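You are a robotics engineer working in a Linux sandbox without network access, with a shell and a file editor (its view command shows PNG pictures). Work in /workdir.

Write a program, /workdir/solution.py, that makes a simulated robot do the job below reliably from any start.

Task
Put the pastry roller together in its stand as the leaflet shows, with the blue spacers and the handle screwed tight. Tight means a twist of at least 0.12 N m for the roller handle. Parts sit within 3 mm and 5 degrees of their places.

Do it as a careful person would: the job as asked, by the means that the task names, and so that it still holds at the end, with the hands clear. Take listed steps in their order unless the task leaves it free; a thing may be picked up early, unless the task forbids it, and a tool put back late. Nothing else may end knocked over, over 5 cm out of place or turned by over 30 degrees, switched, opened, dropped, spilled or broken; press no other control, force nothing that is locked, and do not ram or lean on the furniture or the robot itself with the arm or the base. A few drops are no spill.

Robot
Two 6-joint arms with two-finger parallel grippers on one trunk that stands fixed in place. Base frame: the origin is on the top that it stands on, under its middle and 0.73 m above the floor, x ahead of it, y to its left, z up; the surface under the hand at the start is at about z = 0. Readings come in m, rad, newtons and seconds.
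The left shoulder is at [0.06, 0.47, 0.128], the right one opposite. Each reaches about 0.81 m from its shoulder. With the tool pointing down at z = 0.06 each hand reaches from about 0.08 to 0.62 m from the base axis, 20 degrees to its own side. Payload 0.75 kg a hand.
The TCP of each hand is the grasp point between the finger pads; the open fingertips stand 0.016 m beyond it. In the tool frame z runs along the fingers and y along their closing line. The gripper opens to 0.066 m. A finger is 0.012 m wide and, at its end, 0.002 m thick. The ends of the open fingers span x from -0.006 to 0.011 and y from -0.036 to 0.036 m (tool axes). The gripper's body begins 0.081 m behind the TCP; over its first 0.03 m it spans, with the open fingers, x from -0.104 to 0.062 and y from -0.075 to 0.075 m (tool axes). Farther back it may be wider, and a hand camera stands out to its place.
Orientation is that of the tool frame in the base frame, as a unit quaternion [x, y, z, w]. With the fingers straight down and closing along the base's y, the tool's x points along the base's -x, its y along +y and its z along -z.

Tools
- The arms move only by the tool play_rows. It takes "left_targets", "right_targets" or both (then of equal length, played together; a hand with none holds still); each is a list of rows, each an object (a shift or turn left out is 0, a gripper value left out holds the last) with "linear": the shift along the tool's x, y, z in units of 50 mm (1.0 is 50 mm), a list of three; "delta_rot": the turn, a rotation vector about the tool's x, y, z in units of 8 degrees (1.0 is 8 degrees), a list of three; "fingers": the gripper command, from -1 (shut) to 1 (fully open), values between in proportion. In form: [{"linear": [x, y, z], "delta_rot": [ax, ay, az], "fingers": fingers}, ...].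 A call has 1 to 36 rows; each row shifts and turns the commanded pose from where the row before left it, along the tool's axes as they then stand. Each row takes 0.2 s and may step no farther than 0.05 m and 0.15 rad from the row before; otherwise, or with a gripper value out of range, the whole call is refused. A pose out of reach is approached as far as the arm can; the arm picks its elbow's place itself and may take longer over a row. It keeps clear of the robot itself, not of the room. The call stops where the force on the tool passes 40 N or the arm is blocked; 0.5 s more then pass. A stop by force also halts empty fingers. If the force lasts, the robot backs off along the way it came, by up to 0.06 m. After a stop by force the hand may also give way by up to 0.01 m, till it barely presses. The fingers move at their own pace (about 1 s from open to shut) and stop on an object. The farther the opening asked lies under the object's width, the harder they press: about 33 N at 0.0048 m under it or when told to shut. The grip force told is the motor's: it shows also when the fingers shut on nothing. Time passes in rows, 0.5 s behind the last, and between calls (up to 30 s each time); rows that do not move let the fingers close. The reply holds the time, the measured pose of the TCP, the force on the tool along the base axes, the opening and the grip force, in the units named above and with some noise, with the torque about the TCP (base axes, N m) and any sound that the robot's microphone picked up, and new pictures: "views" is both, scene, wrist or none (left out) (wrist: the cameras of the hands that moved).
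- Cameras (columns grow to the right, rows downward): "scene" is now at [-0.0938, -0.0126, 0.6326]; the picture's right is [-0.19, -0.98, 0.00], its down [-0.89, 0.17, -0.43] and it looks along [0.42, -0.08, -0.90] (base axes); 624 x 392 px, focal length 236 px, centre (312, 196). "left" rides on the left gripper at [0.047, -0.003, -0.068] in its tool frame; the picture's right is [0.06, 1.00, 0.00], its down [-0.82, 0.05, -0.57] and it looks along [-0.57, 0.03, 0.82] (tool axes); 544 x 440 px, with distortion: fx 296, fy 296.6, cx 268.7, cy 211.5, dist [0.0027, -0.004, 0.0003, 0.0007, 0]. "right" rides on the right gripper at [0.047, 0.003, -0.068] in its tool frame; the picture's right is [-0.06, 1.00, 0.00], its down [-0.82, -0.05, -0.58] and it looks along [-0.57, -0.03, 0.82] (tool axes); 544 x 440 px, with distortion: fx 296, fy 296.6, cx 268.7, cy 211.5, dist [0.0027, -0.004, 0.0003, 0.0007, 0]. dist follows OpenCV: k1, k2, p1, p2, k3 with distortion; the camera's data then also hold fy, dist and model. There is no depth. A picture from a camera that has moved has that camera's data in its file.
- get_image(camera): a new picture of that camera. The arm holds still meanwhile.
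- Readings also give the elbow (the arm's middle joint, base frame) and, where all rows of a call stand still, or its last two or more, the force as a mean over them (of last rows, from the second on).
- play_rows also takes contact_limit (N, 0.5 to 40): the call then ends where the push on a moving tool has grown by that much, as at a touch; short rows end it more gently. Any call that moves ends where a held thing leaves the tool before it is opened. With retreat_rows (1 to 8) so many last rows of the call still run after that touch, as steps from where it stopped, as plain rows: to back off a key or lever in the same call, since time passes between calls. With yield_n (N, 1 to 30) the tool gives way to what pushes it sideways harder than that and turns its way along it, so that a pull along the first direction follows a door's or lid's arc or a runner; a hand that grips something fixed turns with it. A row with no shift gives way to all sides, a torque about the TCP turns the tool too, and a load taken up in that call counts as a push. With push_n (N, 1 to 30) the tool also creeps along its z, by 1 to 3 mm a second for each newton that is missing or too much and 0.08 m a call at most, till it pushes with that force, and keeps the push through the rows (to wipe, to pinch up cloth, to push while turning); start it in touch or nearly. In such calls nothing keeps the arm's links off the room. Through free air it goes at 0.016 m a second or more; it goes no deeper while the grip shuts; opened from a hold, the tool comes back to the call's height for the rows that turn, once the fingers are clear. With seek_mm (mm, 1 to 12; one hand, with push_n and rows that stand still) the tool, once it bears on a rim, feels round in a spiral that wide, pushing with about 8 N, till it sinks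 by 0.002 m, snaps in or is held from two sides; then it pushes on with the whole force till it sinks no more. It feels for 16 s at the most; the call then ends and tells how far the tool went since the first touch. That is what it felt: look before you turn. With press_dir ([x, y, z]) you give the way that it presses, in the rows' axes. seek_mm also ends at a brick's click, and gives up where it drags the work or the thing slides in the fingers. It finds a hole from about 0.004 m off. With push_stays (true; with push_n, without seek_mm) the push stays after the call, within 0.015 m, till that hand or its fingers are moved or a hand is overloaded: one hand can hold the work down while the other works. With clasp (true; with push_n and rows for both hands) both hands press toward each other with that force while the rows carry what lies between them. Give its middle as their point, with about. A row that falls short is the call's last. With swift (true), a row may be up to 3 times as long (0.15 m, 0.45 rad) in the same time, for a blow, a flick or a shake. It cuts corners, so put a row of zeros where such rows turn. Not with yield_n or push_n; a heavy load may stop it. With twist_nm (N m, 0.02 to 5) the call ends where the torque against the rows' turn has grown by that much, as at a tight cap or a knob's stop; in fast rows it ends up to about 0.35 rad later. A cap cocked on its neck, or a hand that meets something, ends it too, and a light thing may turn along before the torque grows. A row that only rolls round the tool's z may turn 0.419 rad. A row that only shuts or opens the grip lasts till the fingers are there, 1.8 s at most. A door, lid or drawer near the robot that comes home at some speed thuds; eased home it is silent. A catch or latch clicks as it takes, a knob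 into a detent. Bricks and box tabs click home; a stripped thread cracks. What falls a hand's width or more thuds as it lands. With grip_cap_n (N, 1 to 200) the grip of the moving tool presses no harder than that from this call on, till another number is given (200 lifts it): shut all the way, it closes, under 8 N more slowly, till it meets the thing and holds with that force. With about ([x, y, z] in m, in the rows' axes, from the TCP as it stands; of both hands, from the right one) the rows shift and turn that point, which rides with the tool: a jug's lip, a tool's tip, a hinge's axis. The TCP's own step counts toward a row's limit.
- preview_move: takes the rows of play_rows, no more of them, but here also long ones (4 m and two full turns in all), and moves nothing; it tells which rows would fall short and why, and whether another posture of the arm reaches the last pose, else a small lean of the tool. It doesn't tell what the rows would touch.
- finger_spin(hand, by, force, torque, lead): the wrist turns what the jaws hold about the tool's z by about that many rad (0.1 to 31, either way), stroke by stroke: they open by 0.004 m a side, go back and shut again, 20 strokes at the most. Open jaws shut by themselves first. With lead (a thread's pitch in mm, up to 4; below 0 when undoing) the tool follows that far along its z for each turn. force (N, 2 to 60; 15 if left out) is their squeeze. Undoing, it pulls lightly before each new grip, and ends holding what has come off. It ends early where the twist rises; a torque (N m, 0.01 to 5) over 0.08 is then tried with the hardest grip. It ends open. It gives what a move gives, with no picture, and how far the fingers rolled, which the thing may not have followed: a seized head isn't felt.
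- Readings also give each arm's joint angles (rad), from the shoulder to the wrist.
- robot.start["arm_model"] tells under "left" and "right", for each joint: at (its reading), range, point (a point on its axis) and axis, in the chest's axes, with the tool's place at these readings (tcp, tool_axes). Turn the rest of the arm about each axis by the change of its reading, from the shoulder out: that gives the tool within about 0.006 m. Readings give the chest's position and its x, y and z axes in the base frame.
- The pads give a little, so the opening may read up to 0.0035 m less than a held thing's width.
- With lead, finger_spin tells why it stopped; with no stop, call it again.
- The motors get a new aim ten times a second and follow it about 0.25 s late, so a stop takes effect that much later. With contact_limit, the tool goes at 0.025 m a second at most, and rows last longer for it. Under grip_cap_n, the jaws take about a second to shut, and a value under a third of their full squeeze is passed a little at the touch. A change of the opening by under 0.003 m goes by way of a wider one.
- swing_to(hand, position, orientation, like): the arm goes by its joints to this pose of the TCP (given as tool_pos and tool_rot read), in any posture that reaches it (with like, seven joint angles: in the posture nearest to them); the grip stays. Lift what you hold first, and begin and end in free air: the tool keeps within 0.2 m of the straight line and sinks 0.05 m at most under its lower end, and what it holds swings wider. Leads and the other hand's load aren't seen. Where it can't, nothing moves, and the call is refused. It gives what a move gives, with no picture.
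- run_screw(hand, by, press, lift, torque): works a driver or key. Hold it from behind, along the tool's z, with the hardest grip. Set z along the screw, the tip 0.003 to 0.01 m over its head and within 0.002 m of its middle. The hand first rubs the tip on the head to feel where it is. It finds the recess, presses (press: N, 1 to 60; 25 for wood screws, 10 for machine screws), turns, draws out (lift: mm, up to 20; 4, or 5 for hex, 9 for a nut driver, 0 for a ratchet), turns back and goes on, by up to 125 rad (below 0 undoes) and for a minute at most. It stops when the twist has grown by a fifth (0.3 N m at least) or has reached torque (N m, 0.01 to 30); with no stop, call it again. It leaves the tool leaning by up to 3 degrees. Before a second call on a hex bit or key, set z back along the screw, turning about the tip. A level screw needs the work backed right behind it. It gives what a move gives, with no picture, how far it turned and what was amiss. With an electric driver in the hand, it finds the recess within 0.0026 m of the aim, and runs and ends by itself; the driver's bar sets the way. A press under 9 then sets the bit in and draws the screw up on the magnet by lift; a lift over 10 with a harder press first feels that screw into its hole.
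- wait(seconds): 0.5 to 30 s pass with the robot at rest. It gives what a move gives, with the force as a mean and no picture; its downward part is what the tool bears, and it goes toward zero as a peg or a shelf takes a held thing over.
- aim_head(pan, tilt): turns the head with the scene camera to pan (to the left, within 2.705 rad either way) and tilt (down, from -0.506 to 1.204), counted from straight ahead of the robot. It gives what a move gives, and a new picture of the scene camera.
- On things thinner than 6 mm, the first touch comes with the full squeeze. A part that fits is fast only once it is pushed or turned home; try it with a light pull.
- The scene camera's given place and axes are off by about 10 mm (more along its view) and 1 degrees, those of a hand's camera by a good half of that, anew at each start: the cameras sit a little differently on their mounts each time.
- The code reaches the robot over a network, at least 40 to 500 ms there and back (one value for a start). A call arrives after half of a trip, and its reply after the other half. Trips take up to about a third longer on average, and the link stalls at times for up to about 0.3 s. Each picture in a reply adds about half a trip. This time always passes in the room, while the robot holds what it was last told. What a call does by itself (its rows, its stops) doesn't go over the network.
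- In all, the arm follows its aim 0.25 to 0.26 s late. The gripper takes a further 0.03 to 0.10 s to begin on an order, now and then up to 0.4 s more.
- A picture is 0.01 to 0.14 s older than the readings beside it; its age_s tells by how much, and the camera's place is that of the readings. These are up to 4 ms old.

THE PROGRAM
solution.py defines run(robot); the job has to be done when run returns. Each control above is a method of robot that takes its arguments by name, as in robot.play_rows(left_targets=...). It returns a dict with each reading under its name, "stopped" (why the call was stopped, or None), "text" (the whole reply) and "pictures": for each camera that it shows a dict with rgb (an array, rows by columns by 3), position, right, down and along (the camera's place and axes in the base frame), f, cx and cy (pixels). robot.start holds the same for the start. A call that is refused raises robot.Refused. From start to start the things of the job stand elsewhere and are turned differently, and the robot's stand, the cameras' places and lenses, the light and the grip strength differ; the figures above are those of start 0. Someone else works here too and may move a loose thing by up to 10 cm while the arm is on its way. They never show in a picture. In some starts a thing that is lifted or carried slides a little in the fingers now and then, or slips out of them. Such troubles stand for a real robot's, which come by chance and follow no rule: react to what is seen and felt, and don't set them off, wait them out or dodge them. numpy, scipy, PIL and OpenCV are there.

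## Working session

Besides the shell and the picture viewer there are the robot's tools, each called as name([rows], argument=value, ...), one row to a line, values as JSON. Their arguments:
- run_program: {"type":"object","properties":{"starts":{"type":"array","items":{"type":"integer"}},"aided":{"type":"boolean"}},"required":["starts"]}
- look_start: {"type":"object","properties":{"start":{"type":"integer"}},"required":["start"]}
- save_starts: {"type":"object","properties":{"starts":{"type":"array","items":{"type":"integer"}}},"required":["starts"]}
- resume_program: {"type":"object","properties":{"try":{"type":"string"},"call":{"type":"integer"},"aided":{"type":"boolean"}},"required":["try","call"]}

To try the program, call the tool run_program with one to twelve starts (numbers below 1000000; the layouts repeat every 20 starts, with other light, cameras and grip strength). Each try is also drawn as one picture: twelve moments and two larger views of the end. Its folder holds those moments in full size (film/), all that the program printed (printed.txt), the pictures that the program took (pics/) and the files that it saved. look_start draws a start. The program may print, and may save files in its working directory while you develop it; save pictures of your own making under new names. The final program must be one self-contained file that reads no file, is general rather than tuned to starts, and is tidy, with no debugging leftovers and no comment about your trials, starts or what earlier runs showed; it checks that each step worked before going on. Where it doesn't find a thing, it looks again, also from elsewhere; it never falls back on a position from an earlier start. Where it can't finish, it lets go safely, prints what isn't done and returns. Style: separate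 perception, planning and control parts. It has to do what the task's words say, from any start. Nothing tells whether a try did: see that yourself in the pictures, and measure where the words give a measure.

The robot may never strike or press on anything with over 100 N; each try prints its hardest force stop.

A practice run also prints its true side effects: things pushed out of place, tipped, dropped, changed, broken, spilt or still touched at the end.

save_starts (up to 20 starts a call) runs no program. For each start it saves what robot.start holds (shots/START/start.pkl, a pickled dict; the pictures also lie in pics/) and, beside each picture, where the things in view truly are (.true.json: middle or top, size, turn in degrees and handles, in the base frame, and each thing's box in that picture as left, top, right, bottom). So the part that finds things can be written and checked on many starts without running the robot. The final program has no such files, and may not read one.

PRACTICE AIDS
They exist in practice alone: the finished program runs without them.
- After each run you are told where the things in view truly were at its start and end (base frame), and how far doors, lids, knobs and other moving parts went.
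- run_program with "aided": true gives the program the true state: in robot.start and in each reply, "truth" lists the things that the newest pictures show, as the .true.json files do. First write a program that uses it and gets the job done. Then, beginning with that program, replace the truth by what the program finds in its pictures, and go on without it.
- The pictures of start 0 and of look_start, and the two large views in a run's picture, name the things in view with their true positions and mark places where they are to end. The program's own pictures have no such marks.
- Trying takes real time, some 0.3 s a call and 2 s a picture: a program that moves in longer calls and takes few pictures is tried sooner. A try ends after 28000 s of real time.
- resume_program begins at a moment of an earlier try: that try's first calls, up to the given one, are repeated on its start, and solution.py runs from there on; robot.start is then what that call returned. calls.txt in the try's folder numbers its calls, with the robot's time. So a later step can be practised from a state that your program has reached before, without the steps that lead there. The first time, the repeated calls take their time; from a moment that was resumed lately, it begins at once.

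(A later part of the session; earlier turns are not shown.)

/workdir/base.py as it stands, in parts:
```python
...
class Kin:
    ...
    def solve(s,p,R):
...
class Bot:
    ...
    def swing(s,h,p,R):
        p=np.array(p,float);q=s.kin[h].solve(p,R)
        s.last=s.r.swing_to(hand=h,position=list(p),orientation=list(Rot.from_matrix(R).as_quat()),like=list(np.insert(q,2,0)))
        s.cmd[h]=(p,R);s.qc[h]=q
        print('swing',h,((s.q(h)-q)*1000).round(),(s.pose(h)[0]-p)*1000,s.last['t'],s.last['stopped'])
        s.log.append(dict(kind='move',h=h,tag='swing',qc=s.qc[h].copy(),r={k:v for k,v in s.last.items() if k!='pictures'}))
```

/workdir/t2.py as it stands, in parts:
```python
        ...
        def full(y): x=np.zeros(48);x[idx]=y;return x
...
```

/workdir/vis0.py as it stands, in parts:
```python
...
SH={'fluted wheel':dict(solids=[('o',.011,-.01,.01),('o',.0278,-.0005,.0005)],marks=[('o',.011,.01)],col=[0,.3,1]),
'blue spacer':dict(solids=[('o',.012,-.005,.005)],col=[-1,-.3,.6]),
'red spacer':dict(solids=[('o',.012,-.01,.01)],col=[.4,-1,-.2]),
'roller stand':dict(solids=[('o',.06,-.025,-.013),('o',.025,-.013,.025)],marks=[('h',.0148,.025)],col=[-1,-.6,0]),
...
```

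```bash
cd /workdir; mkdir -p src; cat > src/a_geometry.py <<'E'
"""Assembles the pastry roller: axle into the stand, wheels and blue spacers in turn, handle on top.

The file has five parts: shapes and kinematics, perception, planning, control, and the job itself.
Poses are 4 x 4 matrices, lengths are in metres and angles in radians.
"""
from dataclasses import dataclass, field

import cv2
import numpy as np
from numpy.linalg import inv, norm
from scipy.spatial.transform import Rotation

MM = 0.001
DEG = np.pi / 180
X, Y, Z = 0, 1, 2


class Setback(Exception):
    """A step did not work out; the job looks at the bench afresh and tries it again."""


# ======================================================================================
# Shapes and kinematics
# ======================================================================================

def frame(rotation=np.eye(3), position=(0, 0, 0)):
    rotation, position = np.asarray(rotation, float), np.asarray(position, float)
    pose = np.zeros(np.broadcast_shapes(rotation.shape[:-2], position.shape[:-1]) + (4, 4))
    pose[..., :3, :3], pose[..., :3, 3], pose[..., 3, 3] = rotation, position, 1
    return pose


def shift(x=0.0, y=0.0, z=0.0):
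    return frame(position=np.stack(np.broadcast_arrays(x, y, z), -1))


def turn(axis, angle):
    i, j = (axis + 1) % 3, (axis + 2) % 3
    pose = np.tile(np.eye(4), np.shape(angle) + (1, 1))
    pose[..., i, i] = pose[..., j, j] = np.cos(angle)
    pose[..., j, i], pose[..., i, j] = np.sin(angle), -np.sin(angle)
    return pose


def nudge(six):
    """The pose made of a shift and a rotation vector."""
    return frame(Rotation.from_rotvec(six[..., 3:]).as_matrix(), six[..., :3])


def as_six(pose):
    spin = Rotation.from_matrix(pose[..., :3, :3]).as_rotvec()
    return np.concatenate([pose[..., :3, 3], spin], -1)


def apply(pose, points):
    return points @ pose[..., :3, :3].swapaxes(-1, -2) + pose[..., None, :3, 3]


def unit(vectors):
    return vectors / (norm(vectors, axis=-1, keepdims=True) + 1e-12)


def wrap(angle, period=2 * np.pi):
    return (angle + period / 2) % period - period / 2


def tilt_of(pose):
    return np.arccos(np.clip(pose[..., Z, Z], -1, 1))


def yaw_of(pose):
    return np.arctan2(pose[..., Y, X], pose[..., X, X])


def spread(across, along, tilt, yaw):
    """Standard deviations of a pose, given in millimetres and degrees about its own z axis."""
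    return np.array([across * MM, across * MM, along * MM, tilt * DEG, tilt * DEG, yaw * DEG])


@dataclass(frozen=True)
class Section:
    """A round or hexagonal length of a part; radius is measured to the flats."""
    radius: float
    low: float
    high: float
    colour: tuple = (0, 0, 0)  # RGB direction in which it stands out, zero where unknown
    hexagon: bool = False
    rough: float = 0.0


def section(radius, low, high, colour=(0, 0, 0), hexagon=False, rough=0.0):
    return Section(radius * MM, low * MM, high * MM, colour, hexagon, rough * MM)


@dataclass(frozen=True, eq=False)
class Shape:
    """A part with its origin in the middle of its foot and z along its axis."""
    name: str
    sections: tuple = ()
    rims: tuple = ()  # edges that lie inside the silhouette, seen from above
    lines: tuple = ()  # straight edges as (from, to, a point on the inner side, colour)
    rests: tuple = ()  # the ways it can lie, as (tilt, height of its middle)

    @property
    def height(self):
        return max(s.high for s in self.sections)

    @property
    def hexagonal(self):
        return any(s.hexagon for s in self.sections + self.rims)


WHITE, BLACK, BLUE, RED = (0, .3, 1), (-1, -.6, 0), (-1, -.3, .6), (.4, -1, -.2)
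BROWN, WOOD, SHADE = (.2, -1, -.5), (1, .2, -1), (-1, -1, -1)

WHEEL = Shape("wheel", (section(11, 0, 20, WHITE), section(27.8, 9.5, 10.5, WHITE, rough=0.4)),
              rims=(section(11, 20, 20), section(4.7, 20, 20, SHADE)),
              rests=((0, 10 * MM), (28 * DEG, 14 * MM)))
SPACER = Shape("blue spacer", (section(12, 0, 10, BLUE),), rims=(section(4.7, 10, 10),),
               rests=((0, 5 * MM), (90 * DEG, 12 * MM)))
RED_SPACER = Shape("red spacer", (section(12, 0, 20, RED),), rests=((0, 10 * MM),))
STAND = Shape("stand", (section(60, 0, 12, BLACK), section(24, 12, 50, BLACK)),
              rims=(section(14.8, 50, 50, hexagon=True),), rests=((0, 25 * MM),))
HANDLE = Shape("handle", (section(13, 0, 4), section(12, 4, 62, BROWN, True),
                          section(10.5, 62, 64, BROWN, True)),
               rests=((0, 32 * MM), (91 * DEG, 12.6 * MM)))
AXLE = Shape("axle", (section(10.5, 0, 2, BROWN, True), section(12, 2, 60, BROWN, True),
                      section(13, 60, 64), section(4, 64, 189)),
             rims=(section(12.7, 64, 64),), rests=((0, 94.5 * MM), (94 * DEG, 10.8 * MM)))
CUP = Shape("cup", (section(22, 0, 30, SHADE),), rests=((0, 15 * MM),))

BOARD_SIZE, BOARD_TOP = np.array([0.34, 0.76]), 9 * MM
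BOARD_CORNERS = np.c_[np.array([(1, 1), (-1, 1), (-1, -1), (1, -1)]) * BOARD_SIZE / 2, np.zeros(4)]
BOARD = Shape("board", lines=tuple((BOARD_CORNERS[i - 1], BOARD_CORNERS[i], np.zeros(3), WOOD)
                                   for i in range(4)))

FULL_GAP = 66 * MM
# Cross-sections of a finger in the tool frame: z, least x, greatest x, inner y, outer y.
FINGER = np.array([(16, -1.3, 8.5, -0.3, 1.3), (-20, -13.2, 20, 2.5, 15),
                   (-40, -20, 32, 3, 22), (-58, -23, 32, 3, 22)]) * MM


def finger_corners(gap, side, levels=FINGER):
    return np.array([[(x, side * (gap / 2 + y), z) for x in (x0, x1) for y in (y0, y1)]
                     for z, x0, x1, y0, y1 in levels])


def finger_shape(gap):
    """The edges of both fingertips that the hand's camera sees against the background."""
    lines = []
    for side in (1, -1):
        tip, root = finger_corners(gap, side)[:2]
        inside = (tip.mean(0) + root.mean(0)) / 2
        lines += [(a, b, inside, SHADE)
                  for a, b in ((tip[0], root[0]), (tip[0], tip[2]), (tip[3], root[3]))]
    return Shape("fingers", lines=tuple(lines))


@dataclass(eq=False)
class Thing:
    shape: Shape
    pose: np.ndarray

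    @property
    def middle(self):
        return (self.pose @ shift(z=self.shape.height / 2))[:3, 3]

    @property
    def upright(self):
        return tilt_of(self.pose) < 10 * DEG

    @property
    def lying(self):
        return tilt_of(self.pose) > 55 * DEG


class Linkage:
    """One arm: the pose that its joints read as, and the pose that hand and camera truly have."""

    # Spread of the errors: base pose, joint zeros, sag of shoulder and elbow, camera mount.
    ERROR_SPREAD = np.r_[spread(5, 3, .4, .4), np.full(6, .03), .02, .02, spread(5, 5, .6, .6)]

    def __init__(self, model, chest, mount):
        points = np.array(model["point"]) + chest
        upper = points[3] - points[1]
        outward = np.cross(model["axis"][1], (0, 0, 1))
        self.shoulder = points[1]
        self.upper, self.fore = norm(upper), norm(points[5] - points[3])
        self.palm = norm(np.add(model["tcp"], chest) - points[5])
        self.crook = np.arctan2(upper @ outward, upper[Z]) - model["at"][1]
        self.signs = np.where([1, 0, 0, 1, 0, 1], np.sign(model["axis"][0][Z]), 1)
        self.limits = np.delete(np.array(model["range"]), 2, 0)
        self.mount = mount  # the camera in the tool frame, as read
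        self.jaws = inv(mount)  # the tool frame in the camera, as seen
        self.errors = np.zeros(len(self.ERROR_SPREAD))

    def elbow(self, q):
        return (shift(*self.shoulder) @ turn(Z, q[..., 0]) @ turn(Y, q[..., 1] + self.crook)
                @ shift(z=self.upper) @ turn(Y, q[..., 2] - self.crook))

    def read_pose(self, q):
        return (self.elbow(q) @ shift(z=self.fore) @ turn(Z, q[..., 3]) @ turn(Y, q[..., 4])
                @ shift(z=self.palm) @ turn(Z, q[..., 5]))

    def read_joints(self, pose):
        """The elbow-up posture that reads as this pose."""
        wrist = pose[..., :3, 3] - self.palm * pose[..., :3, Z] - self.shoulder
        far = norm(wrist, axis=-1)
        cosine = (far ** 2 - self.upper ** 2 - self.fore ** 2) / (2 * self.upper * self.fore)
        bend = np.arccos(np.clip(cosine, -1, 1))
        lift = np.arctan2(self.fore * np.sin(bend), self.upper + self.fore * np.cos(bend))
        q = np.zeros(np.shape(far) + (6,))
        q[..., 0] = np.arctan2(wrist[..., Y], wrist[..., X])
        q[..., 1] = np.arccos(wrist[..., Z] / far) - lift - self.crook
        q[..., 2] = bend + self.crook
        rest = inv(self.elbow(q)) @ pose
        q[..., 3] = np.arctan2(rest[..., Y, Z], rest[..., X, Z])
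        q[..., 4] = tilt_of(rest)
        q[..., 5] = np.arctan2(rest[..., Z, Y], -rest[..., Z, X])
        return q

    def levers(self, q):
        """How far the wrist hangs out from the shoulder and from the elbow."""
        fore = self.fore * np.sin(q[..., 1] + q[..., 2])
        return np.stack([fore + self.upper * np.sin(q[..., 1] + self.crook), fore], -1)

    def camera(self, q, errors=None):
        errors = self.errors if errors is None else errors
        true = q + errors[6:12]
        true[..., 1:3] += errors[12:14] * self.levers(q)
        foot = shift(*self.shoulder[:2])
        base = foot @ nudge(errors[:6]) @ inv(foot)
        return base @ self.read_pose(true) @ self.mount @ nudge(errors[14:])

    def hand(self, q):
        return self.camera(q) @ self.jaws

    def joints(self, hand):
        """The posture in which the hand truly has this pose."""
        q = self.read_joints(hand)
        for _ in range(4):
            q = self.read_joints(hand @ inv(self.hand(q)) @ self.read_pose(q))
        return q

    def freedom(self, q):
        """Angle left before a joint limit, a stretched elbow or a straight wrist."""
        low = np.maximum(self.limits[:, 0] + .05, (-1.9, -1.0, .5, -2.0, .35, -np.pi))
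        high = np.minimum(self.limits[:, 1] - .05, (1.9, np.pi, 2.85, 2.0, np.pi, np.pi))
        folded = (self.levers(q)[..., 0] - 0.12) * 5
        return np.minimum(np.minimum(q - low, high - q).min(-1), folded)


E
cat > src/b_perception.py <<'E'
# ======================================================================================
# Perception
# ======================================================================================

HEX_NORMALS = turn(Z, np.arange(6) * 60 * DEG)[:, :3, X]
UP = np.array([0.0, 0.0, 1.0])


class View:
    """A picture, its lens, and the best known pose of its camera."""

    def __init__(self, picture):
        self.rgb = picture["rgb"]
        self.image = cv2.GaussianBlur(self.rgb.astype(np.float32), (0, 0), 0.7)
        self.focal = np.array([picture["f"], picture.get("fy", picture["f"])])
        self.centre = np.array([picture["cx"], picture["cy"]])
        self.lens = np.array(picture.get("dist", np.zeros(5)))
        axes = np.array([picture["right"], picture["down"], picture["along"]]).T
        self.pose = frame(Rotation.from_matrix(axes).as_matrix(), picture["position"])
        self.clear = np.ones(self.rgb.shape[:2], np.uint8)
        self.linkage = self.q = self.gap = None

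    def ride(self, linkage, q, gap):
        """Places a hand camera's picture by its arm, and masks the fingers in it."""
        self.linkage, self.q, self.gap, self.pose = linkage, q, gap, linkage.camera(q)
        self.clear[:] = 1
        for side in (1, -1):
            pixels = self.project(apply(linkage.jaws, finger_corners(gap, side)))
            for pair in zip(pixels, pixels[1:]):
                hull = cv2.convexHull(np.concatenate(pair).round().astype(np.int32))
                cv2.fillConvexPoly(self.clear, hull, 0)
        self.clear = cv2.erode(self.clear, np.ones((7, 7)))
        return self

    def project(self, points):
        flat = np.clip(points[..., :2] / np.maximum(points[..., 2:], MM), -2, 2)
        x, y = flat[..., 0], flat[..., 1]
        square = x * x + y * y
        k1, k2, p1, p2, k3 = self.lens
        gain = 1 + square * (k1 + square * (k2 + square * k3))
        bent = np.stack([x * gain + 2 * p1 * x * y + p2 * (square + 2 * x * x),
                         y * gain + 2 * p2 * x * y + p1 * (square + 2 * y * y)], -1)
        return bent * self.focal + self.centre

    def pixels(self, world_points):
        return self.project(apply(inv(self.pose), world_points))

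    def shows(self, pixels):
        column, row = np.moveaxis(pixels.round().astype(int), -1, 0)
        rows, columns = self.clear.shape
        inside = (column >= 3) & (column < columns - 3) & (row >= 3) & (row < rows - 3)
        inside[inside] = self.clear[row[inside], column[inside]] > 0
        return inside

    def colours(self, pixels):
        return cv2.remap(self.image, pixels.astype(np.float32), None, cv2.INTER_LINEAR,
                         borderMode=cv2.BORDER_REPLICATE)

    def slopes(self, colour):
        """Image gradients in one colour direction, with strong edges levelled to unit length."""
        channel = self.image @ unit(np.float32(colour))
        slope = np.dstack([cv2.Sobel(channel, -1, 1, 0), cv2.Sobel(channel, -1, 0, 1)]) / 8
        slope *= (self.clear / (norm(slope, axis=2) + 3))[..., None]
        return cv2.GaussianBlur(slope, (0, 0), 1.0)


def first_hit(part, eye, rays, grow):
    """Where each ray enters a section, in lengths of the ray; infinite where it misses."""
    radius = part.radius + grow
    slabs = [(UP, part.low - grow, part.high + grow)]
    near, far = np.zeros(len(rays)), np.full(len(rays), np.inf)
    if part.hexagon:
        slabs += [(normal, -radius, radius) for normal in HEX_NORMALS[:3]]
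    else:
        a, b = (rays[:, :2] ** 2).sum(1) + 1e-15, rays[:, :2] @ eye[:2]
        root = np.sqrt(np.maximum(b * b - a * (eye[:2] @ eye[:2] - radius ** 2), 0))
        near, far = np.maximum((-b - root) / a, 0), (-b + root) / a
    for normal, low, high in slabs:
        ends = (np.array([[low], [high]]) - eye @ normal) / (rays @ normal + 1e-15)
        near, far = np.maximum(near, ends.min(0)), np.minimum(far, ends.max(0))
    return np.where(near < far, near, np.inf)


def rim_points(part, z, step):
    count = int(np.clip(2 * np.pi * part.radius / step, 18, 92)) | 1
    if part.hexagon:
        normals = np.repeat(HEX_NORMALS, count // 6, 0)
        along = np.tile((np.arange(count // 6) + 0.5) / (count // 6) - 0.5, 6)[:, None]
    else:
        normals, along = turn(Z, np.arange(count) * 2 * np.pi / count)[:, :3, X], 0
    tangents = np.cross(UP, normals)
    return part.radius * (normals + along * tangents) + z * UP, tangents


def flank_points(part, eye, step):
    away, bearing = max(norm(eye[:2]), 1e-6), np.arctan2(eye[Y], eye[X])
    seen = (part.high - part.low) * away / norm(eye - UP * (part.low + part.high) / 2)
    count = int(min(40, seen / step)) if away > 1.16 * part.radius else 0
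    heights = np.linspace(part.low, part.high, 2 * count + 1)[1::2]
    if part.hexagon:
        angles, radius = (np.arange(6) + 0.5) * 60 * DEG, part.radius / np.cos(30 * DEG)
    else:
        angles = bearing + np.array([1, -1]) * np.arccos(min(part.radius / away, 1))
        radius = part.radius
    points = radius * turn(Z, angles)[:, None, :3, X] + heights[:, None] * UP
    return points.reshape(-1, 3), UP


def edge_points(shape, eye, step):
    """Rows of point, tangent, inner point, colour and roughness on the edges seen from eye."""
    rows = []

    def add(points, tangents, inner, colour, rough=0.0, depth=np.inf):
        for part in shape.sections:
            keep = first_hit(part, eye, points - eye, -0.02 * MM) >= depth
            points, tangents = points[keep], np.broadcast_to(tangents, points.shape)[keep]
        rest = (tangents, inner, unit(np.array(colour, float)), [rough])
        rows.append(np.hstack([points] + [np.broadcast_to(r, (len(points), np.shape(r)[-1]))
                                          for r in rest]))

    for start, end, inner, colour in shape.lines:
        count = int(np.clip(norm(end - start) / step / 2, 4, 60))
        add(np.linspace(start, end, count + 2)[1:-1], unit(end - start), inner, colour)
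    for part in shape.sections:
        for edge in (rim_points(part, part.low, step), rim_points(part, part.high, step),
                     flank_points(part, eye, step)):
            add(*edge, UP * (part.low + part.high) / 2, part.colour, part.rough)
    for rim in shape.rims:
        if eye[Z] > rim.high:
            add(*rim_points(rim, rim.high, step), UP * rim.high, rim.colour, rim.rough, 0.995)
    return np.vstack(rows)


class Outline:
    """The edges that a thing should show in a view, as pixels with outward normals."""

    def __init__(self, view, thing, others=(), whole=False):
        self.view, self.pose = view, inv(view.pose) @ thing.pose
        eye = inv(self.pose)[:3, 3]
        rows = edge_points(thing.shape, eye, 3 * norm(eye) / view.focal[0])
        ahead = apply(self.pose, rows[:, :3])
        keep = (ahead[:, Z] > 0.01) & (whole | view.shows(view.project(ahead)))
        for other in others:
            if other is not thing and other.shape.sections:
                camera = inv(other.pose) @ view.pose
                rays = ahead @ camera[:3, :3].T
                for part in other.shape.sections:
                    keep &= first_hit(part, camera[:3, 3], rays, 1.0 * MM) > 1
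        self.share = keep.mean() if len(keep) else 0.0
        self.points, tangents, inner, self.colour, rough = np.hsplit(rows[keep], [3, 6, 9, 12])
        self.pixels = self.image_of(self.points)
        along = unit(self.image_of(self.points + 1e-5 * tangents) - self.pixels)
        inward = self.image_of(self.points + 0.01 * (inner - self.points)) - self.pixels
        self.normals = along[:, ::-1] * (1, -1)
        self.normals *= -np.sign((inward * self.normals).sum(1))[:, None]
        self.noise = np.hypot(0.45, rough[:, 0] * view.focal[0] / ahead[keep, Z])

    def image_of(self, points):
        return self.view.project(apply(self.pose, points))

    def response(self, shifts):
        """Summed agreement of the picture's edges with the outline, for each pixel shift."""
        total = np.zeros(len(shifts))
        for colour in np.unique(self.colour, axis=0):
            group = (self.colour == colour).all(1)
            places = (shifts[:, None] + self.pixels[group]).astype(np.float32)
            slopes = self.view.slopes(colour if colour.any() else WHITE)
            inward = -(cv2.remap(slopes, places, None, cv2.INTER_LINEAR) * self.normals[group]).sum(2)
            total += (inward if colour.any() else np.abs(inward) - 0.1).sum(1)
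        return total

    def best_shift(self, reach):
        steps = np.arange(-reach, reach + 1, 1.5)
        shifts = np.stack(np.meshgrid(steps, steps), -1).reshape(-1, 2)
        score = self.response(shifts) / max(len(self.points), 12)
        return shifts[score.argmax()], score.max()

    def gaps(self, reach, moved=(0, 0)):
        """Pixels from each point to the nearby edge along its normal; NaN where there is none."""
        if not len(self.points):
            return np.zeros(0)
        steps = np.arange(-reach - 1, reach + 1.1, 0.5)
        start = self.pixels + moved
        profile = self.view.colours(start[:, None] + self.normals[:, None] * steps[:, None])
        change, steps = profile[:, :-2] - profile[:, 2:], steps[2:-2]
        strength = np.where(self.colour.any(1)[:, None], (change * self.colour[:, None]).sum(2),
                            norm(change, axis=2))
        before, here, after = strength[:, :-2], strength[:, 1:-1], strength[:, 2:]
        peaks = here * (here >= before) * (here > after) * (here > 3)
        best = np.arange(len(here)), (peaks * np.exp(-0.5 * (steps / (reach + 0.5)) ** 2)).argmax(1)
        bend = np.minimum(before[best] - 2 * here[best] + after[best], -1e-6)
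        gap = steps[best[1]] + 0.25 * (before[best] - after[best]) / bend + self.normals @ moved
        return np.where((peaks[best] > 0) & self.view.shows(start), gap, np.nan)

    def jacobian(self):
        """Pixels that each point moves along its normal as the thing shifts and turns."""
        moved = self.image_of(apply(nudge(1e-6 * np.eye(6)), self.points))
        return ((moved - self.pixels) * self.normals).sum(2).T / 1e-6

    def matched(self):
        return np.abs(self.gaps(4)) < 0.5 + 2 * self.noise


def edge_equations(jacobian, gaps, noise, step, tolerance):
    """Robust normal equations of one outline; blur may swell or shift it by a part of a pixel."""
    left = gaps - jacobian[:, :6] @ step
    weight = 1 / (noise ** 2 + tolerance ** 2) / (1 + (left / np.hypot(1.5 * noise, tolerance)) ** 2) ** 1.5
    matrix, vector = jacobian.T @ (weight[:, None] * jacobian), jacobian.T @ (weight * gaps)
    blur = matrix[:6, 6:] @ inv(matrix[6:, 6:] + np.diag(1 / np.array([0.3, 0.12, 0.12]) ** 2))
    return matrix[:6, :6] - blur @ matrix[6:, :6], vector[:6] - blur @ vector[6:]


def adjust(sightings, place, deviations, reaches, others=(), search=0):
    """Finds the parameters with which the outlines of all (view, thing) sightings fit best.

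    place(x) sets the poses of views and things; x is zero beforehand, give or take deviations.
    With search, each outline first looks that many pixels around for its match.
    """
    def relative(x):
        place(x * deviations)
        return inv(np.array([v.pose for v, _ in sightings])) @ np.array([t.pose for _, t in sightings])

    x, free = np.zeros(len(deviations)), np.nonzero(deviations)[0]
    for reach in reaches:
        moved = [relative(x + 1e-3 * np.eye(len(x))[i]) for i in free]
        back = inv(relative(x))
        links = np.stack([as_six(back @ pose) / 1e-3 for pose in moved], -1)
        edges = []
        for (view, thing), link in zip(sightings, links):
            outline = Outline(view, thing, others, whole=search > 0)
            offset, score = outline.best_shift(search) if search else (np.zeros(2), 1)
            gaps = outline.gaps(reach, offset)
            seen = np.isfinite(gaps)
            if score > 0.3 and seen.sum() > 5:
                jacobian = np.c_[outline.jacobian(), np.ones(len(gaps)), outline.normals]
                edges.append((link, jacobian[seen], gaps[seen], outline.noise[seen]))
        step = np.zeros(len(free))
        for tolerance in np.geomspace(max(search, reach / 2), reach / 6, 10 if search else 3):
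            matrix, vector = np.eye(len(free)), -x[free]
            for link, *edge in edges:
                block, pull = edge_equations(*edge, link @ step, tolerance)
                matrix, vector = matrix + link.T @ block @ link, vector + link.T @ pull
            step = np.linalg.solve(matrix, vector)
        x[free] += step
        search = 0
    place(x * deviations)


def placer(deviations):
    """The place function and the deviations for adjusting each key's pose by its own six."""
    starts = np.array([item.pose for item in deviations])

    def place(x):
        for item, pose in zip(deviations, starts @ nudge(x.reshape(-1, 6))):
            item.pose = pose
    return place, np.concatenate(list(deviations.values()))


def support(views, thing, others=()):
    """The share of a thing's visible outline that lies on edges of the pictures."""
    matched = np.concatenate([Outline(view, thing, others).matched() for view in views])
    return matched.sum() / max(len(matched), 20)


def find_jaws(views):
    """Sees where the open fingers stand in front of a hand's camera."""
    linkage = views[0].linkage
    fingers = Thing(finger_shape(np.mean([view.gap for view in views])), linkage.jaws)
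    for view in views:
        view.pose, view.clear[:] = np.eye(4), 1
    adjust([(view, fingers) for view in views], *placer({fingers: spread(5, 5, .4, .4)}),
           (14, 8, 4, 2, 2), search=45)
    linkage.jaws = fingers.pose
    found = support(views, fingers)
    for view in views:
        view.ride(linkage, view.q, view.gap)
    return found


def calibrate(views, landmarks, searches):
    """Fits the arms' errors, the fixed cameras and the landmarks' places to all the views."""
    linkages = list(dict.fromkeys(view.linkage for view in views if view.linkage))
    count = len(Linkage.ERROR_SPREAD)
    for search in searches:
        loose = {view: spread(12, 20, 1.2, 1.2) for view in views if not view.linkage}
        for thing in landmarks:
            loose[thing] = spread(10, 0, 0, 5 * (thing.shape.hexagonal or thing.shape is BOARD))
        place_loose, deviations = placer(loose)
        starts = [linkage.errors for linkage in linkages]

        def place(x):
            place_loose(x[count * len(linkages):])
            for i, linkage in enumerate(linkages):
                linkage.errors = starts[i] + x[i * count:(i + 1) * count]
                riders = [view for view in views if view.linkage is linkage]
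                for view, pose in zip(riders, linkage.camera(np.array([v.q for v in riders]))):
                    view.pose = pose

        sightings = [(view, thing) for view in views for thing in landmarks
                     if (not search if thing.shape is BOARD else Outline(view, thing).share > 0.3)]
        adjust(sightings, place, np.r_[np.tile(Linkage.ERROR_SPREAD, len(linkages)), deviations],
               (4,) if search else (6, 3, 2), () if search else landmarks, search)
    return np.median([support([view], thing, landmarks) for view, thing in sightings])


class Chart:
    """A view redrawn as a map of the bench, in colours relative to the board's wood."""
    STEP, LEVEL = 2 * MM, 19 * MM

    def __init__(self, view, board=None):
        self.view = view
        self.xy = np.moveaxis(np.mgrid[-0.06:0.66:self.STEP, -0.66:0.66:self.STEP], 0, -1)
        points = np.dstack([self.xy, np.full(self.xy.shape[:2], self.LEVEL)])
        pixels = view.pixels(points)
        self.seen = view.shows(pixels)
        logs = np.log(view.colours(pixels) + 4)
        local = apply(inv(board.pose if board else shift(0.3)), points)[..., :2]
        inner = self.seen & (np.abs(local) < BOARD_SIZE * (0.48 if board else 0.33)).all(-1)
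        logs -= np.median(logs[inner if inner.any() else self.seen], 0)
        self.light = logs[..., 1]
        self.red, self.blue = logs[..., 0] - self.light, logs[..., 2] - self.light
        self.bench = self.seen & (local[..., X] < BOARD_SIZE[X] / 2 + 0.03)
        self.bench &= np.abs(local[..., Y]) < BOARD_SIZE[Y] / 2 + 0.15

    def disc(self, width):
        size = int(width / self.STEP) | 1
        return cv2.getStructuringElement(cv2.MORPH_ELLIPSE, (size, size))

    def patches(self, mask, width):
        mask = cv2.morphologyEx(mask.astype(np.uint8), cv2.MORPH_OPEN, self.disc(width))
        count, labels = cv2.connectedComponents(mask)
        return [self.xy[labels == i] for i in range(1, count)]

    def at_height(self, xy, z):
        eye = self.view.pose[:3, 3]
        return np.r_[eye[:2] + (xy - eye[:2]) * (eye[Z] - z) / (eye[Z] - self.LEVEL), z]

    def board(self):
        wood = self.seen & (np.abs(self.red) < 0.09) & (np.abs(self.blue) < 0.13) & (self.light > -0.7)
        patch = max(self.patches(wood, 0.03), key=len, default=np.zeros((1, 2)))
        centre, size, angle = cv2.minAreaRect(patch.astype(np.float32))
        if np.abs(np.sort(size) - BOARD_SIZE).max() > 0.09:
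            return None
        yaw = wrap(angle * DEG + (size[0] > size[1]) * np.pi / 2, np.pi)
        return Thing(BOARD, shift(*self.at_height(np.array(centre), BOARD_TOP)) @ turn(Z, yaw))

    def spots(self, shape):
        """The middles of the patches whose colour and size suit a shape."""
        grey = (np.abs(self.blue - 0.3) < 0.15) & (np.abs(self.red + 0.16) < 0.12)
        if shape is WHEEL:
            raised = cv2.morphologyEx(self.light, cv2.MORPH_TOPHAT, self.disc(0.08))
            mask, width, area = grey & (raised > 0.14) & (self.light > 0), 20, (900, 5000)
        elif shape is STAND:
            mask, width, area = (self.blue > 0.12) & (self.light < -0.6), 50, (6000, 18000)
        elif shape is SPACER:
            mask, width, area = self.blue - self.red > 0.85, 6, (120, 1400)
        elif shape is RED_SPACER:
            mask, width, area = self.red > 0.55, 10, (200, 1800)
        else:
            mask, width, area = (self.red > 0.12) & (self.red < 0.55) & (self.blue < -0.05), 10, (150, 5000)
        return [patch.mean(0) for patch in self.patches(mask & self.bench, width * MM)
                if area[0] < len(patch) * (self.STEP / MM) ** 2 < area[1]]


E
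cat > src/c_planning.py <<'E'
# ======================================================================================
# Planning
# ======================================================================================

def box_points(xs, ys, zs, step=14):
    axes = [np.linspace(a, b, int(np.ceil((b - a) / step)) + 1) for a, b in (xs, ys, zs)]
    grid = np.stack(np.meshgrid(*axes), -1).reshape(-1, 3)
    return grid[((grid == grid.min(0)) | (grid == grid.max(0))).any(1)] * MM


# The hand without its fingers: slide, camera, wrist, and the housing opposite the camera.
HAND_BODY = np.vstack([
    box_points((-28, 28), (-75, 75), (-110, -68)),
    box_points((35, 62), (-12, 12), (-84, -64), 8),
    box_points((-35, 35), (-35, 35), (-230, -125), 24),
    np.array([(x, y, z) for y in range(-39, 40, 13) for x, z in (
        (-40, -104), (-53, -98), (-66, -92), (-80, -86), (-93, -93), (-105, -101), (-111, -113),
        (-112, -126), (-90, -137), (-65, -145))]) * MM])
PINCH = np.array([1.0, 0.0, 16.0]) * MM  # where a held part's axis leaves the fingertips


def lean(heading, tilt):
    """The hand with PINCH at the origin, tilted to point along the heading, the camera on top.

    A negative tilt points it the other way, with the camera underneath.
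    """
    return turn(Z, heading + np.pi) @ turn(Y, np.pi + tilt) @ shift(*-PINCH)


def distance_to(thing, points):
    local = apply(inv(thing.pose), points)
    radial, z = norm(local[..., :2], axis=-1), local[..., Z]
    nearest = np.inf
    for part in thing.shape.sections:
        out = radial - part.radius * (1.155 if part.hexagon else 1)
        over = np.maximum(part.low - z, z - part.high)
        outside = np.hypot(np.maximum(out, 0), np.maximum(over, 0))
        nearest = np.minimum(nearest, outside + np.minimum(np.maximum(out, over), 0))
    return nearest


def surface_points(shape):
    return np.vstack([rim_points(part, z, 1)[0][::2] for part in shape.sections
                      for z in np.linspace(part.low, part.high, 2 + int((part.high - part.low) / 0.02))])


@dataclass
class Bench:
    """What is known to stand on the table, and how much room it leaves an arm."""
    board: Thing
    robot_parts: list
    things: list = field(default_factory=list)

    def of(self, shape):
        return [thing for thing in self.things if thing.shape is shape]

    def floor(self, points, border=0.0):
        local = apply(inv(self.board.pose), points)[..., :2]
        return BOARD_TOP * (np.abs(local) < BOARD_SIZE / 2 + border).all(-1)

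    def room(self, points, skip=()):
        """Distance from each point to the things, the robot and the leaflet behind the board."""
        beyond = apply(inv(self.board.pose), points)[..., X] - BOARD_SIZE[X] / 2
        nearest = np.maximum(0.33 * points[..., Z] - 0.94 * beyond, points[..., Z] - 0.28)
        low, high = points.reshape(-1, 3).min(0) - 0.16, points.reshape(-1, 3).max(0) + 0.16
        for thing in self.things + self.robot_parts:
            if thing not in skip and ((low < thing.middle) & (thing.middle < high))[:2].all():
                nearest = np.minimum(nearest, distance_to(thing, points))
        return nearest

    def clearance(self, linkage, q, gap, load=None, touching=()):
        """Spare room in each posture; fingers and load may meet the floor and what is touching."""
        hands = linkage.hand(q)
        levels = np.array([np.interp(np.linspace(-16, 58, 11) * MM, -FINGER[:, 0], column)
                           for column in FINGER.T]).T
        tips = np.vstack([finger_corners(gap, side, levels).reshape(-1, 3) for side in (1, -1)])
        if load:
            tips = np.vstack([tips, apply(load.pose, surface_points(load.shape))])
        forearm = apply(linkage.elbow(q), np.linspace(0, linkage.fore, 9)[:, None] * UP)
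        spare = np.full(len(q), 0.05)
        for points, margin, over_floor, skip in ((apply(hands, tips), 2 * MM, -3 * MM, touching),
                                                 (apply(hands, HAND_BODY), 7 * MM, 7 * MM, ()),
                                                 (forearm, 45 * MM, 45 * MM, ())):
            height = points[..., Z] - self.floor(points) - over_floor
            spare = np.minimum(spare, np.minimum(self.room(points, skip) - margin, height).min(-1))
        return spare


def joint_line(start, end, step=0.05):
    return np.linspace(start, end, int(np.abs(end - start).max() / step) + 2)


def straight_line(linkage, start, end, step=5 * MM):
    """Postures that take the hand from one pose to another along a straight line."""
    six = as_six(inv(start) @ end)
    count = int(max(norm(six[:3]) / step, norm(six[3:]) / 0.05)) + 2
    return linkage.joints(start @ nudge(np.linspace(0, 1, count)[:, None] * six))


def plan_route(bench, linkage, start, goal, gap, load=None, margin=12 * MM):
    """The lowest way from posture to posture that keeps clear: up, across and down again."""
    first, last = linkage.hand(start), linkage.hand(goal)
    ends = bench.clearance(linkage, np.array([start, goal]), gap, load)

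    def lift(pose, z, spare):
        leg = straight_line(linkage, pose, shift(z=max(z - pose[Z, 3], 0)) @ pose, 10 * MM)
        good = linkage.freedom(leg) > min(0, linkage.freedom(leg[0])) - 0.01
        good &= bench.clearance(linkage, leg, gap, load) > min(margin, spare) - 2 * MM
        return leg[:max(1, np.cumprod(good).sum())]

    for drawn_in in (0, 0.3, 0.6):
        for z in np.arange(min(first[Z, 3], last[Z, 3]), 0.48, 0.04):
            up, down = lift(first, z, ends[0]), lift(last, z, ends[1])
            via = (up[-1] + down[-1]) / 2 + drawn_in * np.array([0, -1, 0.8, 0, 0.2, 0])
            across = np.vstack([joint_line(up[-1], via), joint_line(via, down[-1])])
            places = linkage.hand(across)[:, None, :3, 3]
            gone = norm(places - np.array([first, last])[:, :3, 3], axis=-1)
            needed = np.minimum((ends - 2 * MM + 0.2 * gone).min(1), margin)
            if (bench.clearance(linkage, across, gap, load) > needed).all():
                return np.vstack([up, across, down[::-1]])
    raise Setback("there is no clear way for the arm")


def park_posture(linkage):
    x, y = linkage.shoulder[:2]
    return linkage.joints(shift(x + 0.24, y + 0.03 * np.sign(y), 0.25) @ lean(np.pi, 0))


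def tour_postures(bench, linkage, count=8):
    """Postures, as unlike each other as may be, from which a hand's camera sees the board."""
    random, tries = np.random.default_rng(0), 500
    side = np.sign(linkage.shoulder[Y])
    hands = lean(random.uniform(-np.pi, np.pi, tries), random.uniform(-15, 35, tries) * DEG)
    looks = (hands @ linkage.mount)[:, :3, Z]
    targets = apply(bench.board.pose, random.uniform((-.06, -.03, 0), (.03, .2, 0), (tries, 3)) * (1, side, 1))
    hands[:, :3, 3] = targets + looks * (random.uniform(0.24, 0.28, tries) / looks[:, Z])[:, None]
    q = linkage.joints(hands)
    q = q[(linkage.freedom(q) > 0.1) & (bench.clearance(linkage, q, FULL_GAP) > 0.03)]
    chosen = [q[:, 5].argmin(), q[:, 5].argmax()]
    while len(chosen) < count:
        apart = norm((q[:, None] - q[chosen]) * (1, 1.5, 1, 1.5, 1.5, 0.5), axis=-1)
        chosen.append(apart.min(1).argmax())
    return sorted(q[chosen], key=lambda posture: posture[5])


E
cat > src/d_control.py <<'E'
# ======================================================================================
# Control
# ======================================================================================

class Arm:
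    """Drives one soft arm in joint space, aiming each joint past its sag and its friction."""

    def __init__(self, robot, name):
        self.robot, self.name, self.reply = robot, name, robot.start
        camera = View(robot.start["pictures"][name]).pose
        self.linkage = Linkage(robot.start["arm_model"][name], robot.start["chest position"],
                               inv(self.read_pose) @ camera)
        self.aim = self.q - self.lag(self.q, np.zeros(6))
        self.aim_known = False
        self.trim = np.zeros((2, 6))  # learnt extra lag of each joint, going down and going up
        self.load = None  # the held thing, posed in the hand's frame

    def reading(self, name):
        return np.array(self.reply[f"{self.name}_{name}"])

    @property
    def read_pose(self):
        return frame(Rotation.from_quat(self.reading("tool_rot")).as_matrix(), self.reading("tool_pos"))

    @property
    def q(self):
        return self.linkage.read_joints(self.read_pose)

    @property
    def hand(self):
        return self.linkage.hand(self.q)

    @property
    def gap(self):
        return float(self.reading("finger_gap"))

    def lag(self, q, way):
        """How far beyond its aim each joint comes to rest after moving this way."""
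        reach = self.linkage.levers(q)[0]
        sag = np.array([0, 2 + 38 * reach, 7, 0, 0, 0])
        friction = np.array([2, 4 + 27 * reach, 11, 4, 6, 4])
        return (sag - friction * way) / 1000

    def play(self, aims, gap=None, **options):
        """Sends one row for each aimed posture. Returns why the robot stopped, if it did."""
        rows, last = [], self.linkage.read_pose(self.aim)
        for aim in aims:
            six = as_six(inv(last) @ self.linkage.read_pose(aim))
            count = int(max(norm(six[:3]) / 0.045, norm(six[3:]) / 0.145)) + 1
            for pose in self.linkage.read_pose(np.linspace(self.aim, aim, count + 1)[1:]):
                six, last = as_six(inv(last) @ pose), pose
                rows.append({"linear": (six[:3] / 0.05).tolist(), "delta_rot": (six[3:] / (8 * DEG)).tolist()})
            self.aim = aim
        if gap is not None:
            rows[0]["fingers"] = float(np.clip(2 * gap / FULL_GAP - 1, -1, 1))
        views = options.pop("views", "none")
        while rows:
            batch, rows = rows[:36], rows[36:]
            self.reply = self.robot.play_rows(**{f"{self.name}_targets": batch}, **options,
                                              views="none" if rows else views)
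            if self.reply["stopped"]:
                self.aim, self.aim_known = self.q - self.lag(self.q, np.zeros(6)), False
                return self.reply["stopped"]
        return None

    def swing(self, q):
        """Goes to a nearby posture by an absolute order, after which the aim is known exactly."""
        aim = q - self.lag(q, np.zeros(6))
        pose = self.linkage.read_pose(aim)
        self.reply = self.robot.swing_to(
            hand=self.name, position=pose[:3, 3].tolist(),
            orientation=Rotation.from_matrix(pose[:3, :3]).as_quat().tolist(),
            like=np.insert(aim * self.linkage.signs, 2, 0).tolist())
        self.aim, self.aim_known = aim, True

    def aims_for(self, path):
        """The aims that make the joints pass through these postures; unmoved joints keep theirs."""
        aims, aim, anchor, way = [], self.aim, path[0], np.zeros(6)
        for q in path[1:]:
            moving = (np.abs(q - anchor) > 0.0015) | ((q - anchor) * way > 0)
            way, anchor = np.where(moving, np.sign(q - anchor), way), np.where(moving, q, anchor)
            aim = np.where(moving, q - self.lag(q, way) - np.where(way > 0, *self.trim[::-1]), aim)
            aims.append(aim)
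        return aims, way

    def paced(self, path, pace):
        """The path resampled to one posture a row, at most pace apart, easing in and out."""
        poses = self.linkage.read_pose(path)
        six = as_six(inv(poses[:-1]) @ poses[1:])
        rows = np.r_[0, np.cumsum(np.maximum(norm(six[:, :3], axis=1) / pace,
                                             norm(six[:, 3:], axis=1) / 0.12) + 1e-9)]
        steps = np.r_[0, 0.5, np.ones(max(int(rows[-1]), 1)), 0.5, 0.2]
        moments = np.cumsum(steps) * rows[-1] / steps.sum()
        return np.stack([np.interp(moments, rows, joint) for joint in path.T], 1)

    def follow(self, path, pace=0.03, free=True, **options):
        """Moves through the postures; in free air it learns from where the joints end up."""
        path = self.paced(path, pace) if pace else path
        aims, way = self.aims_for(path)
        stopped = self.play(aims + aims[-1:], **options)
        if free and not stopped:
            slid = np.nonzero((path[-1] - path[-4:][0]) * way > 0.012)[0]
            miss = np.clip(self.q - path[-1], -0.015, 0.015)
            self.trim[(way[slid] > 0).astype(int), slid] += 0.7 * miss[slid]
        return stopped

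    def slide(self, goal, pace=0.015, **options):
        """Moves the hand to a pose along a straight line."""
        return self.follow(straight_line(self.linkage, self.hand, goal), pace, **options)

    def stiff_wrist(self, goal, point):
        """The posture that brings a point of the hand to its goal by the three big joints alone."""
        q, wanted = self.q, apply(goal, point[None])[0]
        for _ in range(3):
            places = apply(self.linkage.hand(q + 1e-5 * np.eye(4, 6, -1)), point[None])[:, 0]
            q[:3] += np.linalg.solve((places[1:] - places[0]).T / 1e-5, wanted - places[0])
        return q

    def settle(self, goal, point=PINCH, across=0.5 * MM, height=1.5 * MM, tries=8):
        """Brings a point of the hand close to its goal. Stuck joints get a short run-up."""
        for attempt in range(tries + 1):
            miss = (apply(self.hand, point[None]) - apply(goal, point[None]))[0]
            q, target = self.q, self.linkage.joints(goal)
            askew = np.abs(target - q)[3:].max() > 0.008 + 0.001 * attempt
            if attempt == tries or (not askew and norm(miss[:2]) < across and abs(miss[Z]) < height):
                return miss
            if askew:
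                redo = np.abs(target - q) > (0.002, 0.002, 0.002, 0.005, 0.005, 0.005)
            else:
                target = self.stiff_wrist(goal, point)
                redo = np.abs(target - q) > np.r_[1.2 * across, np.full(2, min(2 * across, height)), 1, 1, 1]
                redo[np.abs(target - q).argmax()] = True
            target = np.where(redo, target, q)
            run_up = redo * np.array([0.014, 0.014, 0.014, 0.02, 0.02, 0.02])
            self.follow(np.vstack([q, target - np.outer([1, 1, 0.6, 0.25, 0], run_up)]), pace=None)

    def grip(self, gap):
        self.play([self.aim], gap=gap)

    def look(self):
        self.play([self.aim], views="wrist")
        view = View(self.reply["pictures"][self.name])
        tool = frame((view.pose @ inv(self.linkage.mount))[:3, :3], self.reading("tool_pos"))
        return view.ride(self.linkage, self.linkage.read_joints(tool), self.gap)


E
cat > src/z_dev.py <<'E'


# ---- dev only
import pickle as _pk, time as _tm, traceback as _tb, os as _os
np.set_printoptions(precision=2, suppress=True, linewidth=200)
def _pack(r):
    r=dict(r)
    if 'pictures' in r: r['pictures']={c:dict(p,rgb=cv2.imencode('.png',p['rgb'])[1]) for c,p in r['pictures'].items()}
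    return r
def _unpack(r):
    r=dict(r)
    if 'pictures' in r: r['pictures']={c:dict(p,rgb=cv2.imdecode(p['rgb'],1)) for c,p in r['pictures'].items()}
    return r
class Rec:
    def __init__(s,robot): s.r=robot;s.start=robot.start;s.Refused=robot.Refused;s.log=[('start',{},_pack(robot.start))]
    def __getattr__(s,n):
        def f(**kw):
            try: r=getattr(s.r,n)(**kw)
            except s.Refused as e:
                s.log.append((n,kw,{'refused':str(e)}));raise
            s.log.append((n,kw,_pack(r)))
            if r.get('stopped'): dbg('STOPPED',r['stopped'])
            for l in r.get('text','').split('\n'):
                if 'sound' in l or 'heard' in l: dbg('SOUND',l)
            return r
        return f
_REC=[None];_LINES=[]
def dbg(*a):
    l=f'[{len(_REC[0].log)-1 if _REC[0] else 0}] '+' '.join(f'{x:.2f}' if isinstance(x,(float,np.floating)) else str(x) for x in a)
    _LINES.append(l)
    if _os.environ.get('DEVPRINT'): print(l)
_run=run
def run(robot):
    rec=_REC[0]=Rec(robot);t=_tm.time();c=_tm.process_time()
    try: _run(rec)
    except Exception: print(_tb.format_exc()[-900:]);_LINES.append(_tb.format_exc())
    finally:
        print('real %.0f s, cpu %.0f s'%(_tm.time()-t,_tm.process_time()-c))
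        _pk.dump(rec.log,open('log.pkl','wb'));open('dbg.txt','w').write('\n'.join(_LINES)+'\n')
E
cat > exp1.py <<'E'
def run(robot):
    print(_os.getcwd(),_os.path.exists('/workdir/base.py'))
    arms=[Arm(robot,n) for n in('left','right')]
    parts=[Thing(Shape('mast',(section(45,0,40),section(30,40,700))),shift())]+[Thing(Shape('base',(section(100,0,30),section(65,30,160))),shift(*a.linkage.shoulder[:2])) for a in arms]
    for a in arms:
        a.slide(shift(z=max(0,0.26-a.hand[Z,3]))@a.hand,free=False)
        a.follow(joint_line(a.q,park_posture(a.linkage)),free=False,gap=FULL_GAP)
        a.swing(park_posture(a.linkage));dbg((a.q-park_posture(a.linkage))*1000)
    scene=View(robot.aim_head(pan=0,tilt=1.0)['pictures']['scene'])
    board=Chart(scene).board();ch=Chart(scene,board)
    bench=Bench(board,parts)
    for sh in(STAND,WHEEL,SPACER,RED_SPACER,AXLE):
        for xy in ch.spots(sh):
            p=ch.at_height(xy,0.019 if sh is not AXLE else .04);bench.things.append(Thing(sh,shift(p[0],p[1],BOARD_TOP)));dbg(sh.name,p*1000)
    views=[]
    for a in arms:
        vs=[]
        for q in tour_postures(bench,a.linkage):
            a.follow(plan_route(bench,a.linkage,a.q,q,FULL_GAP,margin=.025));dbg('tour',q,(a.q-q)*1000);vs.append(a.look())
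        dbg('jaws',find_jaws(vs));views+=vs
        if a.name=='right':
            S=bench.of(STAND)[0].pose[:3,3]
            g=shift(S[0],S[1]-.1,.25)@lean(0,29*DEG)
            a.follow(plan_route(bench,a.linkage,a.q,a.linkage.joints(g),FULL_GAP,margin=.025))
            for gap in(.066,.05,.036,.024,.012): a.grip(gap);a.look()
            for hd in(0,30,130,150,20):
                g=shift(S[0],S[1],.235)@lean(hd*DEG,29*DEG)
                a.follow(plan_route(bench,a.linkage,a.q,a.linkage.joints(shift(-.04*np.cos(hd*DEG),-.04*np.sin(hd*DEG),.01)@g),FULL_GAP))
                ms=lambda g:(apply(a.hand,PINCH[None])-apply(g,PINCH[None]))[0]*1000
                a.slide(g);dbg('slide',ms(g),(a.q-a.linkage.joints(g))*1000)
                dbg('settle',a.settle(g,across=.4*MM)*1000,(a.q-a.linkage.joints(g))*1000)
                for d in(4,8):
                    g2=shift(z=-d*MM)@g;a.follow(np.array([a.q,a.stiff_wrist(g2,PINCH)]),pace=2*MM,free=False);dbg('down',ms(g2))
                for d in(20,40,80):
                    g2=shift(z=-d*MM)@g;a.slide(g2,pace=6*MM,free=False);dbg('down',ms(g2),(a.q-a.linkage.joints(g2))*1000)
                dbg(a.trim*1000)
        a.follow(plan_route(bench,a.linkage,a.q,park_posture(a.linkage),FULL_GAP,margin=.025))
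E
cat > build.sh <<'E'
#!/bin/sh
cd /workdir; cat src/[a-d]_*.py "$@" src/z_dev.py > solution.py; cp solution.py lib.py; python3 -c "import lib"
E
chmod +x build.sh; ./build.sh exp1.py; python3 - <<'E'
from lib import *
import pickle,json,time
for i in (0,1,9,10,14,19):
    s=pickle.load(open(f'shots/{i}/start.pkl','rb'));v=View(s['pictures']['scene'])
    t=time.time();b=Chart(v).board();print(i,b and as_six(b.pose)*1000)
    if b:
        ch=Chart(v,b)
        for sh in(STAND,WHEEL,SPACER,RED_SPACER,AXLE): print('  ',sh.name,[(p*1000).round().astype(int).tolist() for p in ch.spots(sh)])
    px={0:(297,265),1:(302,314),9:(331,298),14:(270,323),19:(287,316)}.get(i)
    if px: d=v.pose[:3,:3]@np.r_[(np.array(px)-v.centre)/v.focal,1];print('pole',v.pose[:3,3]-d*v.pose[2,3]/d[2],time.time()-t)
class R: start=s
for n in('left','right'):
    a=Arm(R,n);print(a.q*a.linkage.signs,s[n+'_joint angles'],a.linkage.crook)
    t=time.time();B=Bench(b,[]);Q=tour_postures(B,a.linkage);print(np.array(Q),time.time()-t);print(len(plan_route(B,a.linkage,a.q,Q[0],FULL_GAP)),time.time()-t)
E
```

```text
0 [253.39   1.5    9.     0.     0.    -5.83]
   stand [[-3, 11], [232, 1]]
   wheel [[72, -141], [122, -302], [235, -324], [275, -142], [434, -191], [439, 184], [440, 3]]
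   blue spacer [[115, 81]]
   red spacer [[196, 183], [226, 299], [314, 243]]
   axle [[267, 142], [293, 154], [411, -85]]
pole [0.01 0.01 0.  ] 0.12929749488830566
1 [354.16  19.36   9.     0.     0.    -2.85]
   stand [[-3, 18], [335, 16]]
   wheel [[161, -357], [207, -166], [316, -253], [456, -16], [462, 89], [529, -168], [530, -67]]
   blue spacer [[198, 115], [309, -94], [427, 205]]
   red spacer [[296, 199], [326, 316], [416, 261]]
   axle [[371, 156], [398, 171], [467, -129]]
pole [0.02 0.02 0.  ] 0.1233835220336914
9 [307.96  39.86   9.     0.     0.     8.55]
   stand [[287, 44]]
   wheel [[97, -5], [134, -364], [150, -130], [167, 63], [413, 65], [450, -259], [495, 234]]
   blue spacer [[185, 231], [268, 276], [321, 242]]
   red spacer [[246, 231], [275, 349], [368, 294]]
   axle [[322, 188], [360, -261], [349, 203]]
pole [ 0.01 -0.01  0.  ] 0.12228584289550781
10 [285.5   65.42   9.     0.     0.   -15.15]
   stand [[-9, 9], [265, 60]]
   wheel [[88, 22], [122, -139], [232, -112], [369, -45], [375, -186], [462, -128], [467, -31], [472, 241]]
   blue spacer [[114, 285], [228, 293], [247, 162]]
   red spacer [[232, 239], [263, 354], [349, 299]]
   axle [[321, -259], [301, 201], [328, 210]]
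14 [369.46 -95.3    9.     0.     0.    -4.9 ]
   stand [[347, -98]]
   wheel [[137, -205], [251, -432], [380, -444], [377, -299], [552, -294]]
   blue spacer [[197, 10], [212, 136], [237, 22]]
   red spacer [[309, 89], [340, 208], [433, 152]]
   axle [[383, 54], [415, 56], [523, -126]]
pole [0.03 0.01 0.  ] 0.11470746994018555
19 [303.56 -41.38   9.     0.     0.    -6.06]
   stand [[282, -45]]
   wheel [[95, 8], [486, -238]]
   blue spacer [[307, -52], [318, -171], [412, 156], [429, 75]]
   red spacer [[245, 140], [276, 259], [367, 203]]
   axle [[345, 108]]
pole [0.01 0.02 0.  ] 0.10979580879211426
[ 0.92  0.37  1.06 -0.    1.72  0.92] [0.92, 0.374, 0.0, 1.063, 0.0, 1.719, 0.918] 0.1959970455413803
[[-0.9   0.    1.56 -0.11  1.12 -2.89]
 [-1.73  0.5   0.78  0.17  1.86 -1.56]
 [-0.98  0.51  0.81 -0.51  2.03 -1.26]
 [-1.77 -0.23  1.66  0.17  1.6  -1.  ]
 [-0.94 -0.05  1.44 -0.07  1.67  0.73]
 [-0.3  -0.67  2.01 -0.13  1.73  1.08]
 [-1.26  0.45  0.83  0.56  2.05  1.34]
 [-0.93  0.38  0.95  0.09  1.45  2.89]] 0.034674644470214844
46 0.04378962516784668
[ 0.71  0.15  1.38 -0.    1.62  0.71] [0.716, 0.157, 0.0, 1.374, -0.002, 1.625, 0.714] 0.1958710612749255
[[ 0.77  0.54  0.64 -0.05  1.8  -2.86]
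 [ 1.06  0.01  1.58 -0.27  1.01 -2.64]
 [ 0.32 -0.67  1.96  0.09  1.8  -1.06]
 [ 1.08  0.2   1.19 -0.04  1.96 -0.18]
 [ 1.75 -0.36  1.75 -0.09  1.73  1.28]
 [ 0.57 -0.06  1.59  0.53  1.71  1.41]
 [ 0.78 -0.37  1.94  0.27  1.01  2.66]
 [ 1.06  0.37  0.91  0.08  1.59  2.86]] 0.03427529335021973
78 0.04397892951965332
```

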